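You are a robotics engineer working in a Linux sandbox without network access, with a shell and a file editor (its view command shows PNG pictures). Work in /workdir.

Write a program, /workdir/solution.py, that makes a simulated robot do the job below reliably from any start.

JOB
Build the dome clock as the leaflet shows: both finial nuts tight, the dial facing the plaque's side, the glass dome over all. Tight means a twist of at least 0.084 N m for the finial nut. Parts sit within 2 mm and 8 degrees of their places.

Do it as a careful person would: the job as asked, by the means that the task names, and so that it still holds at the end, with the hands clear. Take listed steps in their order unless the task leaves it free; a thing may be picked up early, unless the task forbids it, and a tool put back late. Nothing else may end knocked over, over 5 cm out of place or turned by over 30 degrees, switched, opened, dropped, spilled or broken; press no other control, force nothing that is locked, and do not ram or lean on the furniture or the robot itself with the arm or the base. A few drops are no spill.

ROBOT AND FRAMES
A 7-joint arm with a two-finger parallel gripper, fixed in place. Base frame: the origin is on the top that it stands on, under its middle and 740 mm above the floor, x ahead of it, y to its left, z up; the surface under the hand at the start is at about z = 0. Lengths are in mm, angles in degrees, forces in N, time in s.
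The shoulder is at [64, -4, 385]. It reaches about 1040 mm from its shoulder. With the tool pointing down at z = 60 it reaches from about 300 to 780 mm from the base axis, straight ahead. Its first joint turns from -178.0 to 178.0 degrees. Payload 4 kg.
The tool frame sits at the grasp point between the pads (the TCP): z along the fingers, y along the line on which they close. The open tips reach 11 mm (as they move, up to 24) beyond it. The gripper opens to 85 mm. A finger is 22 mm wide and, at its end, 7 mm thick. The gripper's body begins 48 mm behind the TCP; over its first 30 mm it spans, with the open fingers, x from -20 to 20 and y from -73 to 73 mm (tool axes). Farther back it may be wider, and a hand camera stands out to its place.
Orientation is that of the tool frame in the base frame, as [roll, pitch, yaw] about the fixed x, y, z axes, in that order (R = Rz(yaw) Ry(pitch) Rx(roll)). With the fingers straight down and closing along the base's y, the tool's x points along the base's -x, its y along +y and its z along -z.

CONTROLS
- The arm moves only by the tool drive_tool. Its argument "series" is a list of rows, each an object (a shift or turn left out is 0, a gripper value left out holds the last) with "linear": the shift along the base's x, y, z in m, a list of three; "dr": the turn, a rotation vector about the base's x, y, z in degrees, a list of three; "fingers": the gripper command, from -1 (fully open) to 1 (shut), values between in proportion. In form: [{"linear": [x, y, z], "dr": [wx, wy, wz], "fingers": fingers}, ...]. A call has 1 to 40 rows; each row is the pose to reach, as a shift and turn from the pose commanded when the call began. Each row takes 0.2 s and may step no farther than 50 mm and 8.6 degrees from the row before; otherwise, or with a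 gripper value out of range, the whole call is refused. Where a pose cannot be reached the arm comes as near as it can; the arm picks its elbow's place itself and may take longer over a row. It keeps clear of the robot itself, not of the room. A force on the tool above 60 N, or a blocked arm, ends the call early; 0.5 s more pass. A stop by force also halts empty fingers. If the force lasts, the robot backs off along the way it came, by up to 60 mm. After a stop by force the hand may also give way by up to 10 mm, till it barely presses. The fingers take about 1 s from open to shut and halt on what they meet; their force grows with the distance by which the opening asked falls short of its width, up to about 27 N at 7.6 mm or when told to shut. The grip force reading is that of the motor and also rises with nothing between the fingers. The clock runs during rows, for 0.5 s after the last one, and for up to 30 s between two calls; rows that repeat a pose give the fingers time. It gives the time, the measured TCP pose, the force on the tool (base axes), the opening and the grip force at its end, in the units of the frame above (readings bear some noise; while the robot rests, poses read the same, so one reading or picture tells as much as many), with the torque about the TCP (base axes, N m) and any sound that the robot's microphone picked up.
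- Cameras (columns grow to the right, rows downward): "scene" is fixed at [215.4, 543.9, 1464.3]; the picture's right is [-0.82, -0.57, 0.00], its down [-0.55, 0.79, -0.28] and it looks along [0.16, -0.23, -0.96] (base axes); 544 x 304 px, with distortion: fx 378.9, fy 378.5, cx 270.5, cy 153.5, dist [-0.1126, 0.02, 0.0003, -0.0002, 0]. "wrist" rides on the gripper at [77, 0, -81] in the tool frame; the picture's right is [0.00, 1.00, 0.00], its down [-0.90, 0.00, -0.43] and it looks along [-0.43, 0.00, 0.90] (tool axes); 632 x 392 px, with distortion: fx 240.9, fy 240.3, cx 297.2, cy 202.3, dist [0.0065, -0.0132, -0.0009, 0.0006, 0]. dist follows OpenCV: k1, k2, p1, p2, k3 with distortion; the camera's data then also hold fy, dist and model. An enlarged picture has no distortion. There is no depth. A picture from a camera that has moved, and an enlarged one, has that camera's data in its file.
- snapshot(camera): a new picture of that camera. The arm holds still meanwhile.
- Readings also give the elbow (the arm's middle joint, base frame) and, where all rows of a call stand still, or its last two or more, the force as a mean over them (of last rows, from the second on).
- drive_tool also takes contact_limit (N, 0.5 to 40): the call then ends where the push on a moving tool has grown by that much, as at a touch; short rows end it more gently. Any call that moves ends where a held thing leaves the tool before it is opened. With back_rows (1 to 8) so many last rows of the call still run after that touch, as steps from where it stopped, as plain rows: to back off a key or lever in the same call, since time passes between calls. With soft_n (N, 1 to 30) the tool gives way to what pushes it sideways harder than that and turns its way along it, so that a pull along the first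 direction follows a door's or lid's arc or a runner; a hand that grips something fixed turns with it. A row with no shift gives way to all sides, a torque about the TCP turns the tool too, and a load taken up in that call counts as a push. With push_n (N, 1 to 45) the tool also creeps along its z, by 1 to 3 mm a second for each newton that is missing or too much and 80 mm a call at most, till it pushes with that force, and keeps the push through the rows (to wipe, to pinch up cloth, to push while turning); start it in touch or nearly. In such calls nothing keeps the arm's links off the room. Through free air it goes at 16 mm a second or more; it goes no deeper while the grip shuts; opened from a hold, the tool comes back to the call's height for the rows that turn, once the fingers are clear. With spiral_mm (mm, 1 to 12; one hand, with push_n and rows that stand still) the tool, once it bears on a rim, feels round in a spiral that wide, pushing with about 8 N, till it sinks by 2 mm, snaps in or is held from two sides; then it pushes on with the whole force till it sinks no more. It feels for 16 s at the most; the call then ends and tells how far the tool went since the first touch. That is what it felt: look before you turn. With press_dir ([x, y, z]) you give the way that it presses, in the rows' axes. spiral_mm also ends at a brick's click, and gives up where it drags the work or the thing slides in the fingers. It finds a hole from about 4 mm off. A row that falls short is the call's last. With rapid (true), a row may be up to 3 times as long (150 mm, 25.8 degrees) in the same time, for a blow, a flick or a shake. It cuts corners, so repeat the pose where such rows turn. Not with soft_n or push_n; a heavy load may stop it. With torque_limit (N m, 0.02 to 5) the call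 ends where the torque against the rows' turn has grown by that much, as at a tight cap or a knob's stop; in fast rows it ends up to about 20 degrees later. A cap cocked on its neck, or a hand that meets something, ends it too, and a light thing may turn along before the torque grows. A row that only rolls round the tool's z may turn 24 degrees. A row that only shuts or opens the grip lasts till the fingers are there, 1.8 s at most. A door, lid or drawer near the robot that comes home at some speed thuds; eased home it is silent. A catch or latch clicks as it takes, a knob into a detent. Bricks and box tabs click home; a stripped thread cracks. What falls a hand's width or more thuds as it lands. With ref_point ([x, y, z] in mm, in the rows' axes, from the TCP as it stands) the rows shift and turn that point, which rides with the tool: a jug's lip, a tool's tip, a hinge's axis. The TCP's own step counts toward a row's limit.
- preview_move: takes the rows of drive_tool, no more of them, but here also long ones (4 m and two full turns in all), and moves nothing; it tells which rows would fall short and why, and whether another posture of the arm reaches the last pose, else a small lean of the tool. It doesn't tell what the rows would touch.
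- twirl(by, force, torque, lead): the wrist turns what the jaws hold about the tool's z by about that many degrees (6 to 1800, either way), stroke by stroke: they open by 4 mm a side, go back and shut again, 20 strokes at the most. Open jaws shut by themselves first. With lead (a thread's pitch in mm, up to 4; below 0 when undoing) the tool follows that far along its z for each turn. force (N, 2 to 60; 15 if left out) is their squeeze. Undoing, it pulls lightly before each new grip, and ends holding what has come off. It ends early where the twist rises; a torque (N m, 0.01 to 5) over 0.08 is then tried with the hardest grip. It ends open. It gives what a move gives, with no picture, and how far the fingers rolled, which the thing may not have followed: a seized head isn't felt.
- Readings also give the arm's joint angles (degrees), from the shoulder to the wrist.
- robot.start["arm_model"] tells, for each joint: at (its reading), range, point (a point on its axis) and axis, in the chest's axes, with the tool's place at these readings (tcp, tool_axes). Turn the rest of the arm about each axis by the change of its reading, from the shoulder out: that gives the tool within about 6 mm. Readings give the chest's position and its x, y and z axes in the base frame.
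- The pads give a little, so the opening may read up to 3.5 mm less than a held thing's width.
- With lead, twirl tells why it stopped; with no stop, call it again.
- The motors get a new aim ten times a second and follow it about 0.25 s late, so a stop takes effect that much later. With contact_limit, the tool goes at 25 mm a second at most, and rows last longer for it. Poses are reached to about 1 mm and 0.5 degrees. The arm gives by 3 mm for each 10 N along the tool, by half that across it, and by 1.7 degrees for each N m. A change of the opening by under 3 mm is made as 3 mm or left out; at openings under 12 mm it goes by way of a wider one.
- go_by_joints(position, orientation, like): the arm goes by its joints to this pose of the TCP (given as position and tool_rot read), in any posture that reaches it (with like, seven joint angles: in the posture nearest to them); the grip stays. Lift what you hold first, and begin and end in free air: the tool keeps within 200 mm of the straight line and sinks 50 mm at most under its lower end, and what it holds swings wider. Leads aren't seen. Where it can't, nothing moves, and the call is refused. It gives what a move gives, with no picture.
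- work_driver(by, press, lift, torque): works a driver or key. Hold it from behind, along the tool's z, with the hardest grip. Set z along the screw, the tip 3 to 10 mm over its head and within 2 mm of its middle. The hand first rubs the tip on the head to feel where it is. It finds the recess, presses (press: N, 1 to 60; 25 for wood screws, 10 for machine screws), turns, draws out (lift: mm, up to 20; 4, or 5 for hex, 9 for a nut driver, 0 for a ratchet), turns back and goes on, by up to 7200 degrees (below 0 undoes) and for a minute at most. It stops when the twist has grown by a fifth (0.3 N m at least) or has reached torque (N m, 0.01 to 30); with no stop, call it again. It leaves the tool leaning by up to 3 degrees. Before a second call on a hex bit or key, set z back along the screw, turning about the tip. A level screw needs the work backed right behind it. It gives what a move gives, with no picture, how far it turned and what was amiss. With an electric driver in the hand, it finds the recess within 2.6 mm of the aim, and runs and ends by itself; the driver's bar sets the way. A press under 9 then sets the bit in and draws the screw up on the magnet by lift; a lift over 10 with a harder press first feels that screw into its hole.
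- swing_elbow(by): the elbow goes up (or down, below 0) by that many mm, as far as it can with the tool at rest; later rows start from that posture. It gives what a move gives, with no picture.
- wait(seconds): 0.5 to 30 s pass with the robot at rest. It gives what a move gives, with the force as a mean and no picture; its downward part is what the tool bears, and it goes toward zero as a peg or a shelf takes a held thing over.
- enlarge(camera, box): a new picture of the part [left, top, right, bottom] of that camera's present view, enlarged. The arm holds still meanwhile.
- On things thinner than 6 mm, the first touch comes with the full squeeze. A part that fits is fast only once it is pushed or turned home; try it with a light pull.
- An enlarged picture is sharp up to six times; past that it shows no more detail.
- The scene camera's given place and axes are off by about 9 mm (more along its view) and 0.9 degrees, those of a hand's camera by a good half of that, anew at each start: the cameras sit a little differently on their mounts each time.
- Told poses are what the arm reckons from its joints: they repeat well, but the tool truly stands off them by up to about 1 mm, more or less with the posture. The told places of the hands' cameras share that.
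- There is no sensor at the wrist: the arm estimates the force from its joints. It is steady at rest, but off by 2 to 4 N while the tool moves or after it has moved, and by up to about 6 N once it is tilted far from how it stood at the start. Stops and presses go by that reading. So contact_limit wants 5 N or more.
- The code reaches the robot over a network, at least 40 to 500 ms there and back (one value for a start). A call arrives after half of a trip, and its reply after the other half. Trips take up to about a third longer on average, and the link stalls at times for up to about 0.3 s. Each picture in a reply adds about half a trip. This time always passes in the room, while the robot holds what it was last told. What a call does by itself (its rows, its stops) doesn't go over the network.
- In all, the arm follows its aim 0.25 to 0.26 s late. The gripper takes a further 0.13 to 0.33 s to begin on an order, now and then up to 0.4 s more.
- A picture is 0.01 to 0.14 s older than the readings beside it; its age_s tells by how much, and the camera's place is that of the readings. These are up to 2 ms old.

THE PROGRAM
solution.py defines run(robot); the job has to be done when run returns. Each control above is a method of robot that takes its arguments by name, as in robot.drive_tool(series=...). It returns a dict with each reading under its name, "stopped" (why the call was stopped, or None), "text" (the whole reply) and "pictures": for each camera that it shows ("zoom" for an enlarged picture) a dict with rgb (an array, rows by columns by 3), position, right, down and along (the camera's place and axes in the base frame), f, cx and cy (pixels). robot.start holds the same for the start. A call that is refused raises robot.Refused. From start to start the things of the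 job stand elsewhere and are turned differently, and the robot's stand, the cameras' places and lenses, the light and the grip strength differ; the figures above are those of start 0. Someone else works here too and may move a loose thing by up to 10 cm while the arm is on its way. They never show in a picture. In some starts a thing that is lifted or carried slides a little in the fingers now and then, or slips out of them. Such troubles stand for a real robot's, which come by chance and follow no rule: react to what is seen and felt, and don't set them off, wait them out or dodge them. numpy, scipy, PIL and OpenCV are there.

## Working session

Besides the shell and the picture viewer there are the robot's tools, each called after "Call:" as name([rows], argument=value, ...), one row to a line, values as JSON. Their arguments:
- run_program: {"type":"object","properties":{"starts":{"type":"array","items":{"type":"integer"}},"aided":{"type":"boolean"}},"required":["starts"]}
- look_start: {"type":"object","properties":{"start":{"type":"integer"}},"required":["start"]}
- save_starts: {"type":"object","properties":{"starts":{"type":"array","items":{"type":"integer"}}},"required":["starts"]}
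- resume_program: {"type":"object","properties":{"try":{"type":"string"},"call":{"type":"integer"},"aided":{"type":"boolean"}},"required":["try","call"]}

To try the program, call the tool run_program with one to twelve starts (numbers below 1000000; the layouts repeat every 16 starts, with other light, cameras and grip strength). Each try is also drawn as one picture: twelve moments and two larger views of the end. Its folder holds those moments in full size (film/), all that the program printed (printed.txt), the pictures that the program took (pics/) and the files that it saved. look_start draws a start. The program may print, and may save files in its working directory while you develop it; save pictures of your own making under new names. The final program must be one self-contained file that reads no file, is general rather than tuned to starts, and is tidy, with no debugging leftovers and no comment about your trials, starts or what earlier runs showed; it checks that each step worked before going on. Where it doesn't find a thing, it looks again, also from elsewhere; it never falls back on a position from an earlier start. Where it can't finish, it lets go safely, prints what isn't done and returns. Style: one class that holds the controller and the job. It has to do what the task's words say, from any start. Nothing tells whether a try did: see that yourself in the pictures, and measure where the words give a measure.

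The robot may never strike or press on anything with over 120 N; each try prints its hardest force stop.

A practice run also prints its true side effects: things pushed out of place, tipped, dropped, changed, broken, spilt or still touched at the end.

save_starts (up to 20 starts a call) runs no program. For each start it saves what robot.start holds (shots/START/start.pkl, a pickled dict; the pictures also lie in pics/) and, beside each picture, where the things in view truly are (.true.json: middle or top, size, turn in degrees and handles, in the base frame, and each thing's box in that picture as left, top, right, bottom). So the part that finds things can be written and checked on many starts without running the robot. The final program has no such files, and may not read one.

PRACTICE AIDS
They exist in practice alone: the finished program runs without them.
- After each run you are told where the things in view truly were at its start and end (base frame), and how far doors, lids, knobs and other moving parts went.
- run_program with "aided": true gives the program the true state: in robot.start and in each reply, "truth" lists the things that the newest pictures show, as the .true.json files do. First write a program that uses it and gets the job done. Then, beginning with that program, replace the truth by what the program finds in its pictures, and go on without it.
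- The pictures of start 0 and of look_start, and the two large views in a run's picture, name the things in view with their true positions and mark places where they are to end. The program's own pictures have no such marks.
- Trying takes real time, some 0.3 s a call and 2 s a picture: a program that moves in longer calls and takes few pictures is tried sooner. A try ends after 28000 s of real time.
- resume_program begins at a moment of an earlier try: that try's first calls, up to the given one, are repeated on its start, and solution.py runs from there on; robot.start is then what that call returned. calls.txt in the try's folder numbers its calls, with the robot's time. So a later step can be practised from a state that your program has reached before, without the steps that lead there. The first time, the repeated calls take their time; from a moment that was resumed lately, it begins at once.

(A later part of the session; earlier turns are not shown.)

```bash
cd /workdir && cat dev/p3.py dev/p4.py
```

```text
# --------------------------------------------------------------------------------------- vision

def project(view, points):
    """The pixels and depths at which a view shows points."""
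    local = (np.asarray(points, float) - view.pose[:3, 3]) @ view.pose[:3, :3]
    depth = np.maximum(local[..., 2], 1e-3)
    return local[..., :2] * (view.f / depth)[..., None] + view.centre, depth


def rays(view, pixels):
    flat = (np.asarray(pixels, float) - view.centre) / view.f
    return np.concatenate([flat, np.ones(flat.shape[:-1] + (1,))], axis=-1) @ view.pose[:3, :3].T


def inside(view, pixels, border=2):
    size = np.array(view.rgb.shape[1::-1])
    return np.all((pixels >= border) & (pixels < size - 1 - border), axis=-1)


def sample(image, pixels):
    """An image's values at an array of pixels with two leading axes."""
    return cv2.remap(image, pixels.astype(np.float32), None, cv2.INTER_LINEAR, borderMode=cv2.BORDER_REPLICATE)


@lru_cache(18)
def blurred(view, blur):
    mix = np.array([[0.2, 0.25, 0.15], [0.0, 0.9, -0.9], [0.7, -0.7, 0.0]], np.float32)
    return cv2.GaussianBlur(cv2.transform(view.rgb.astype(np.float32), mix), (0, 0), max(blur, 0.7))


def channels(view, blur):
    """Brightness and two colour differences of a view, smoothed by about so many pixels."""
    return blurred(view, round(2 * max(blur, 0.5) ** 0.5) ** 2 / 4)


def outline(shape, T, view, blockers=(), count=200):
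    """Points on those edges of a model that a view can show, with the edges' directions, in the model's frame."""
    eye = carry(inverse(T), view.pose[:3, 3])
    sight = eye - shape.a
    sight /= np.linalg.norm(sight, axis=1, keepdims=True)
    left, right = np.sum(sight * shape.left, axis=1), np.sum(sight * shape.right, axis=1)
    shown = np.nonzero((left * right < 0) | (shape.sharp & (np.minimum(left, right) > 0.05)))[0]
    span = shape.b[shown] - shape.a[shown]
    length = np.linalg.norm(np.cross(span, sight[shown]), axis=1) + 1e-9
    total = np.cumsum(length)
    spacing = total[-1] / count / 12
    marks = (np.arange(12 * count) + 0.5) * spacing
    edge = np.searchsorted(total, marks)
    points = shape.b[shown[edge]] - span[edge] * ((total[edge] - marks) / length[edge])[:, None]
    framed = np.nonzero(inside(view, project(view, carry(T, points))[0], 4))[0]
    stride = max(1, round(len(framed) / count))
    points, edge = points[framed[::stride]], edge[framed[::stride]]
    keep = ~hidden(points, eye, shape, margin=-0.04, owner=shape.owner[shown[edge]])
    world = carry(T, points)
    for other, at, margin in list(blockers) + view.blockers:
        if keep.any():
            keep[keep] = ~hidden(world[keep], view.pose[:3, 3], other, at, margin)
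    along = span[edge][keep]
    return points[keep], along / np.linalg.norm(along, axis=1, keepdims=True), stride * spacing


def edge_geometry(view, T, points, along):
    """Pixels, depths and the unit normals in the picture of edge points."""
    pixels, depth = project(view, carry(T, points))
    tangent = project(view, carry(T, points + 0.05 * along))[0] - pixels
    tangent /= np.linalg.norm(tangent, axis=1, keepdims=True) + 1e-12
    return pixels, depth, tangent[:, ::-1] * [1, -1]


def find_edges(view, pixels, normal, reach):
    """For each pixel the offset along its normal, within about reach pixels, to the likeliest edge, and its strength."""
    step = max(0.7, reach / 5)
    image = channels(view, 0.8 * step)
    offsets = np.arange(-11, 12) * step
    line = pixels[:, None] + normal[:, None] * offsets[:, None]
    tangent = (normal[:, ::-1] * [1, -1] * 1.6 * step)[:, None]
    profile = sum(sample(image, line + k * tangent) for k in (-1, 0, 1)) / 3
    slope = np.linalg.norm(profile[:, 2:] - profile[:, :-2], axis=2) / (profile[:, 1:-1, 0] + 25)
    centre, before, after = slope[:, 1:-1], slope[:, :-2], slope[:, 2:]
    offsets = offsets[2:-2]
    strength = centre ** 2 / (centre ** 2 + 0.07 ** 2) * ((centre >= before) & (centre > after))
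    best = np.argmax(strength * np.sqrt(np.sqrt(centre)) * np.exp(-0.5 * (offsets / reach) ** 2), axis=1)
    rows = np.arange(len(best))
    a, b, c = before[rows, best], centre[rows, best], after[rows, best]
    fraction = np.clip(0.5 * (c - a) / np.maximum(2 * b - a - c, 1e-6), -0.5, 0.5)
    return offsets[best] + fraction * step, strength[rows, best]


def fit(shape, T, views, others=(), reaches=(1.2, 0.7, 0.35, 0.2), slack=(20, 20, 20, 60, 60, 60),
        prior=None, count=200, axes=np.eye(3)):
    """Moves a model until its edges lie on the edges in the views, each of which may be a little out of place.

    slack is how far the pose may plausibly differ from the prior, along and about the three given axes.
    Returns the pose, the share of the model's edges that the views confirm, and the length confirmed.
    """
    prior = T if prior is None else prior
    both = np.kron(np.eye(2), axes)
    stiffness = both / np.square(np.asarray(slack, float)) @ both.T
    firmness = np.eye(3) / (0.25 if len(views) > 1 else 0.001) ** 2
    offsets = np.zeros((len(views), 3))
    for reach in reaches:
        edges = []
        for view, offset in zip(views, offsets):
            points, along, spacing = outline(shape, T, view, others, count)
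            if len(points) >= 6:
                pixels, depth, normal = edge_geometry(view, shift(offset) @ T, points, along)
                grain = depth.mean() / view.f
                away, strength = find_edges(view, pixels, normal, max(reach / grain, 1.0))
                edges.append(Record(view=view, offset=offset, points=points, targets=pixels + normal * away[:, None],
                                    normal=normal, strength=strength, grain=grain, spacing=spacing))
        if not edges:
            return T, 0.0, 0.0
        for narrowing in (1.0, 0.7, 0.5, 0.4):
            middle = carry(T, shape.middle)
            hessian = stiffness.copy()
            gradient = stiffness @ np.r_[carry(prior, shape.middle) - middle, twist(T, prior)]
            for e in edges:
                world = carry(T, e.points)
                pixels, depth = project(e.view, world + e.offset)
                miss = np.sum((e.targets - pixels) * e.normal, axis=1) * depth / e.view.f
                slant = np.sum(e.normal * (pixels - e.view.centre), axis=1) / e.view.f
                push = np.column_stack([e.normal, -slant]) @ e.view.pose[:3, :3].T
                jacobian = np.hstack([push, np.radians(np.cross(world - middle, push))])
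                width = max(reach * narrowing, 0.5 * e.grain)
                weight = e.strength / (1 + (miss / width) ** 2) ** 2 * 40 / count / (0.08 + 0.3 * e.grain) ** 2
                e.hessian = jacobian.T @ (jacobian * weight[:, None])
                e.gradient = jacobian.T @ ((miss + push @ e.offset) * weight)
                e.give = np.linalg.inv(e.hessian[:3, :3] + firmness)
                e.hits = np.sum(e.strength * np.exp(-0.5 * (miss / (0.07 + 0.5 * e.grain)) ** 2))
                hessian += e.hessian - e.hessian[:, :3] @ e.give @ e.hessian[:3]
                gradient += e.gradient - e.hessian[:, :3] @ e.give @ e.gradient[:3]
            step = np.linalg.solve(hessian, gradient)
            T = shift(middle + step[:3]) @ turn(step[3:]) @ shift(-middle) @ T
            for e in edges:
                e.offset[:] = e.give @ (e.gradient - e.hessian @ step)[:3]
    share = sum(e.hits for e in edges) / sum(len(e.points) for e in edges)
    return T, share, sum(e.hits * e.spacing for e in edges) / len(views)



# -------------------------------------------------------------------------------- finding things

CHANCE = 0.12


def camera_pose(shot):
    T = shift(shot["position"])
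    T[:3, :3] = Rotation.from_matrix(np.column_stack([shot["right"], shot["down"], shot["along"]])).as_matrix()
    return T


def grid(x0, x1, y0, y1, step, z=0.0, at=np.eye(4)):
    """Points in rows and columns on a level plane."""
    x, y = np.meshgrid(np.arange(x0, x1, step), np.arange(y0, y1, step))
    return carry(at, np.stack([x, y, np.full(x.shape, z)], axis=-1))


def shades(view):
    """The logarithms of a view's red, green and blue."""
    return np.log(cv2.GaussianBlur(view.rgb.astype(np.float32), (0, 0), 0.7) + 10)


@lru_cache(6)
def evidence(view, colour, wood):
    """1 where a view has a colour and -1 where it has not, judged against the shades of the boards' wood."""
    r, g, b = (shade - level for shade, level in zip(cv2.split(shades(view)), wood))
    glare = np.clip(g + wood[1] - 5.42, 0, 1) * 6
    cues = {"brass": g - b + 0.4 * (g - r) + glare - 0.15, "ivory": np.minimum(b - 0.1, b - r - 0.2), "wood": 0.25 + r - g}
    return np.clip(cues[colour] / 0.1, -1, 1)


def open_sight(view, others=()):
    """The pixels of a view that neither the fingers nor those of some other things that have a margin cover."""
    mask = np.ones(view.rgb.shape[:2], np.uint8)
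    for shape, T, margin in view.blockers + list(others):
        middle, depth = project(view, carry(T, shape.middle))
        for hull in shape.hulls:
            if hull.opaque and margin > 0 and (depth < 2 * shape.radius or inside(view, middle, -2 * shape.radius * view.f / depth)):
                pixels, depths = project(view, carry(T, hull.corners))
                if depths.max() > 5:
                    polygon = cv2.convexHull(np.clip(pixels, -20000, 20000).round().astype(np.int32))
                    cv2.fillConvexPoly(mask, polygon, 0)
                    cv2.polylines(mask, [polygon], True, 0, int(2 * margin * view.f / max(depths.mean(), 60)) + 2)
    return mask


def flatten(view, image, points, mask):
    """The values of an image of a view at a grid of points, and where a mask lets the view show these points."""
    pixels, depth = project(view, points)
    shown = inside(view, pixels) & (depth > 30)
    pixels = np.clip(pixels, -10, 10000)
    return sample(image, pixels), shown & (sample(mask, pixels) > 0)


def consensus(views, colour, wood, points, others=()):
    """How well the views agree that each point of a grid has a colour, from -1 to 1."""
    total, weights = np.zeros((2, *points.shape[:2]), np.float32)
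    for view in views:
        value, shown = flatten(view, evidence(view, colour, wood), points, open_sight(view, others))
        total += value * shown
        weights += shown
    return (total - 0.5) / (weights + 0.5)


def find_mat(views):
    """The pose of the green work mat, with x along it and y away from the robot, and the shades of the wooden boards on it."""
    points = grid(-300, 1100, -700, 1000, 5.0)
    layers = [flatten(view, cv2.GaussianBlur(shades(view), (0, 0), 1.2), points, open_sight(view)) for view in views]
    green = np.max([np.where(shown, np.minimum(s[..., 1] - s[..., 0], 2 * (s[..., 1] - s[..., 2]) + 0.25), -1)
                    for s, shown in layers], axis=0)
    mask = (green > np.sort(green, axis=None)[-1000] - 0.12).astype(np.uint8)
    mask = cv2.morphologyEx(mask, cv2.MORPH_OPEN, np.ones((4, 4), np.uint8))
    if not mask.any():
        raise Trouble("the work mat is not in sight")
    centre, size, direction = cv2.minAreaRect(points[mask > 0][:, :2].astype(np.float32))
    mat = shift(*centre, 0) @ turn(Z, direction + 90 * (size[0] < size[1]))
    mat = mat @ turn(Z, 180 * (mat[:3, 1] @ mat[:3, 3] < 0))
    boards = (mask == 0) & np.all(np.abs(carry(inverse(mat), points)) < [300, 110, 1], axis=-1)
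    return mat, tuple(np.median(np.concatenate([s[shown & boards] for s, shown in layers[1:]]), axis=0))


def on_level(poses, sights, height=0.0):
    """Where sight lines, each given in its own camera's frame, meet a level plane."""
    lines = np.einsum("nij,nj->ni", poses[:, :3, :3], sights)
    return poses[:, :2, 3] + lines[:, :2] * ((height - poses[:, 2, 3]) / lines[:, 2])[:, None]


def landmarks(views):
    """Spots that two views from different places both show, as the told poses and the sight lines of both."""
    sift = cv2.SIFT_create(1000, contrastThreshold=0.01, enable_precise_upscale=True)
    marks, pairs = [], []
    for view in views:
        points, looks = sift.detectAndCompute(cv2.cvtColor(view.rgb, cv2.COLOR_RGB2GRAY), open_sight(view))
        if len(points) > 20:
            sights = rays(view, [point.pt for point in points]) @ view.pose[:3, :3]
            poses = np.tile(view.told, (len(points), 1, 1))
            marks.append(Record(looks=looks, sights=sights, poses=poses, places=on_level(poses, sights)))
    for a, b in combinations(marks, 2):
        near = (cdist(a.places, b.places) < 35).astype(np.uint8)
        if np.abs(a.poses[0] - b.poses[0]).max() > 5 and near.sum() > 500:
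            choices = [m for m in cv2.BFMatcher().knnMatch(a.looks, b.looks, 2, near) if len(m) == 2]
            sure = [(m.queryIdx, m.trainIdx) for m, rival in choices if m.distance < min(0.7 * rival.distance, 250)]
            if len(sure) > 5:
                i, j = np.transpose(sure)
                pairs.append((a.poses[i], a.sights[i], b.poses[j], b.sights[j]))
    if not pairs:
        raise Trouble("the hand camera could not be calibrated")
    return [np.concatenate(column) for column in zip(*pairs)]


def calibrate(views):
    """Finds how the hand camera really sits, from the grain of the table and the boards seen from several places.

    Returns the correction of the camera's told pose and the places at which the table was recognised.
    """
    poses, sights, other_poses, other_sights = landmarks(views)

    def gaps(error, height):
        correction = shift(error[:3]) @ turn(error[3:])
        return on_level(poses @ correction, sights, height) - on_level(other_poses @ correction, other_sights, height)

    def settle(error, widths, heights):
        for width in widths:
            misses = np.linalg.norm([gaps(error, height) for height in heights], axis=2)
            height, weight = np.take(heights, misses.argmin(axis=0)), 1 / (1 + (misses.min(axis=0) / width) ** 2)
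            miss, *others = ((gaps(error + e, height) * weight[:, None]).ravel() for e in 0.01 * np.eye(7, 6, -1))
            error = error - np.linalg.lstsq(np.transpose(others - miss) / 0.01, miss)[0]
        return np.sum(weight ** 2), error

    rough = settle(np.zeros(6), np.geomspace(12, 0.8, 12), [0.0])[1]
    up = np.r_[poses[0, 2, :3], 0, 0, 0]
    error = max((settle(rough + up * rise, np.geomspace(1.5, 0.5, 8), [0.0, BOARD_TOP]) for rise in (0, 4.5, 9)),
                key=lambda result: result[0])[1]
    correction = shift(error[:3]) @ turn(error[3:])
    return correction, on_level(poses @ correction, sights)[np.linalg.norm(gaps(error, 0.0), axis=1) < 0.6]


def best_views(views, place, others=(), most=7):
    """The sharpest views that show a place, each from another side."""
    chosen = []
    for view in sorted(views, key=lambda view: project(view, place)[1] / view.f):
        eye = view.pose[:3, 3]
        if (inside(view, project(view, place)[0], 8) and all(angle(eye - place, v.pose[:3, 3] - place) > 6 for v in chosen)
                and not any(hidden(place[None], eye, shape, T)[0] for shape, T, _ in view.blockers + list(others))):
            chosen.append(view)
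    return chosen[:most]


def patches(scores, points, distance, band, headings):
    """The likeliest poses, best first, of a patch in a map. distance tells how far outside of it a point lies."""
    step = np.linalg.norm(points[0, 1] - points[0, 0])
    along = bearing(points[0, 1] - points[0, 0])
    reach = 230 // step * step
    matches = []
    for yaw in headings:
        around = grid(-reach, reach + 1, -reach, reach + 1, step, at=turn(Z, -yaw))
        outside = distance(around[..., 0], around[..., 1])
        stencil = np.select([outside < -band, outside < 0, outside < band], [0.1, 1, -1]).astype(np.float32)
        matches.append(cv2.filter2D(scores, -1, stencil, borderType=cv2.BORDER_CONSTANT))
    match, poses = np.max(matches, axis=0), []
    for _ in range(3):
        best = np.unravel_index(match.argmax(), match.shape)
        poses.append(shift(points[best] * [1, 1, 0]) @ turn(Z, along + headings[np.argmax([m[best] for m in matches])]))
        match[np.linalg.norm(points - points[best], axis=-1) < 30] = -np.inf
    return poses


def attitudes(kind, tilt, spin):
    """A kind of thing at a tilt in all headings, with its middle over the origin and its lowest point level with it."""
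    for yaw in np.arange(0, 360 if tilt % 180 else max(kind.period, 1), 24 if kind.shape.radius < 20 else 12):
        T = turn(Z, yaw) @ turn(Y, tilt) @ turn(Z, spin)
        yield shift(-carry(T, kind.shape.middle) * [1, 1, 0] - Z * carry(T, kind.shape.corners)[:, 2].min()) @ T


def silhouettes(kind, spot, views, masks, wood):
    """The poses near a spot on its support in which a kind of thing would explain most of its colour, with that area."""
    size, step, height = 96, kind.shape.radius / 22, spot[2] + 7
    points = grid(*np.array([-size, size - 1] * 2) * step / 2, step, 7, shift(spot))
    maps = scipy.fft.rfft2([np.multiply(*flatten(view, evidence(view, kind.colour, wood), points, mask))
                            for view, mask in zip(views, masks)])
    moves = np.stack(np.meshgrid(*[np.fft.fftfreq(size, 1 / size) * step] * 2), axis=-1)
    too_far = np.linalg.norm(moves, axis=-1) > 6 + 0.55 * kind.shape.radius

    def match(T):
        stencils = np.zeros((len(views), size, size), np.float32)
        hulls = [(carry(T, hull.corners), kind.paint.get(i, 1)) for i, hull in enumerate(kind.shape.hulls)]
        for stencil, view in zip(stencils, views):
            eye = view.pose[:3, 3]
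            for corners, paint in sorted(hulls, key=lambda hull: -np.linalg.norm(hull[0].mean(axis=0) - eye)):
                flat = eye + (corners - eye) * ((height - eye[2]) / (corners[:, 2:] - eye[2]))
                polygon = cv2.convexHull(((flat - points[0, 0])[:, :2] * 8 / step).astype(np.int32))
                cv2.fillConvexPoly(stencil, polygon, paint, shift=3)
        areas = scipy.fft.irfft2(np.sum(maps * scipy.fft.rfft2(stencils).conj(), axis=0)) * step ** 2 / len(views)
        best = np.unravel_index(np.where(too_far, -np.inf, areas).argmax(), areas.shape)
        return areas[best], shift(*moves[best], 0) @ T

    found = []
    for rest in kind.rests:
        matches = [match(shift(spot) @ T) for T in attitudes(kind, *rest)]
        areas = np.array([area for area, _ in matches])
        peaks = np.nonzero((areas >= np.roll(areas, 1)) & (areas >= np.roll(areas, -1)))[0]
        found += [matches[i] for i in peaks[np.argsort(-areas[peaks])[:2]]]
    return found


def recognise(kinds, spots, views, others, wood):
    """Which of some kinds of thing is near one of the spots, as (kind, pose, share of its edges seen), or None."""
    masks = [open_sight(view, others) for view in views]
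    guesses = [(area, kind, T) for kind in kinds for spot in spots
               for area, T in silhouettes(kind, spot, views, masks, wood)]
    most = max(area for area, _, _ in guesses)
    dice = np.random.default_rng(0)

    def judge(kind, T):
        slack = (6, 6, 0.2, 0.1, 0.1, 20) if abs(T[2, 2]) > 0.9998 else (6, 6, 3, 20, 20, 20)
        T, share, length = fit(kind.shape, T, views, others, np.geomspace(1 + kind.shape.radius / 12, 0.3, 5), slack, count=120)
        return Record(merit=length * (1 - CHANCE / max(share, 0.01)), kind=kind, pose=T, share=share)

    def varied(result, change):
        middle = shift(result.kind.shape.hulls[0].middle)
        return max(result, judge(result.kind, result.pose @ middle @ change @ inverse(middle)), key=lambda r: r.merit)

    results = [judge(kind, T) for area, kind, T in guesses if area > max(0.7 * most, 30)]
    for _ in range(6 if results else 0):
        results = sorted(results, key=lambda r: -r.merit)[:6]
        for axis in (X, Y, Z):
            results[0] = varied(results[0], turn(axis, 180))
        if results[0].share > 0.55:
            break
        results = [varied(r, shift(dice.normal(0, r.kind.shape.radius / 20, 3)) @ turn(dice.normal(0, 7, 3))) for r in results]
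    return max(results, key=lambda r: r.merit, default=None)
```

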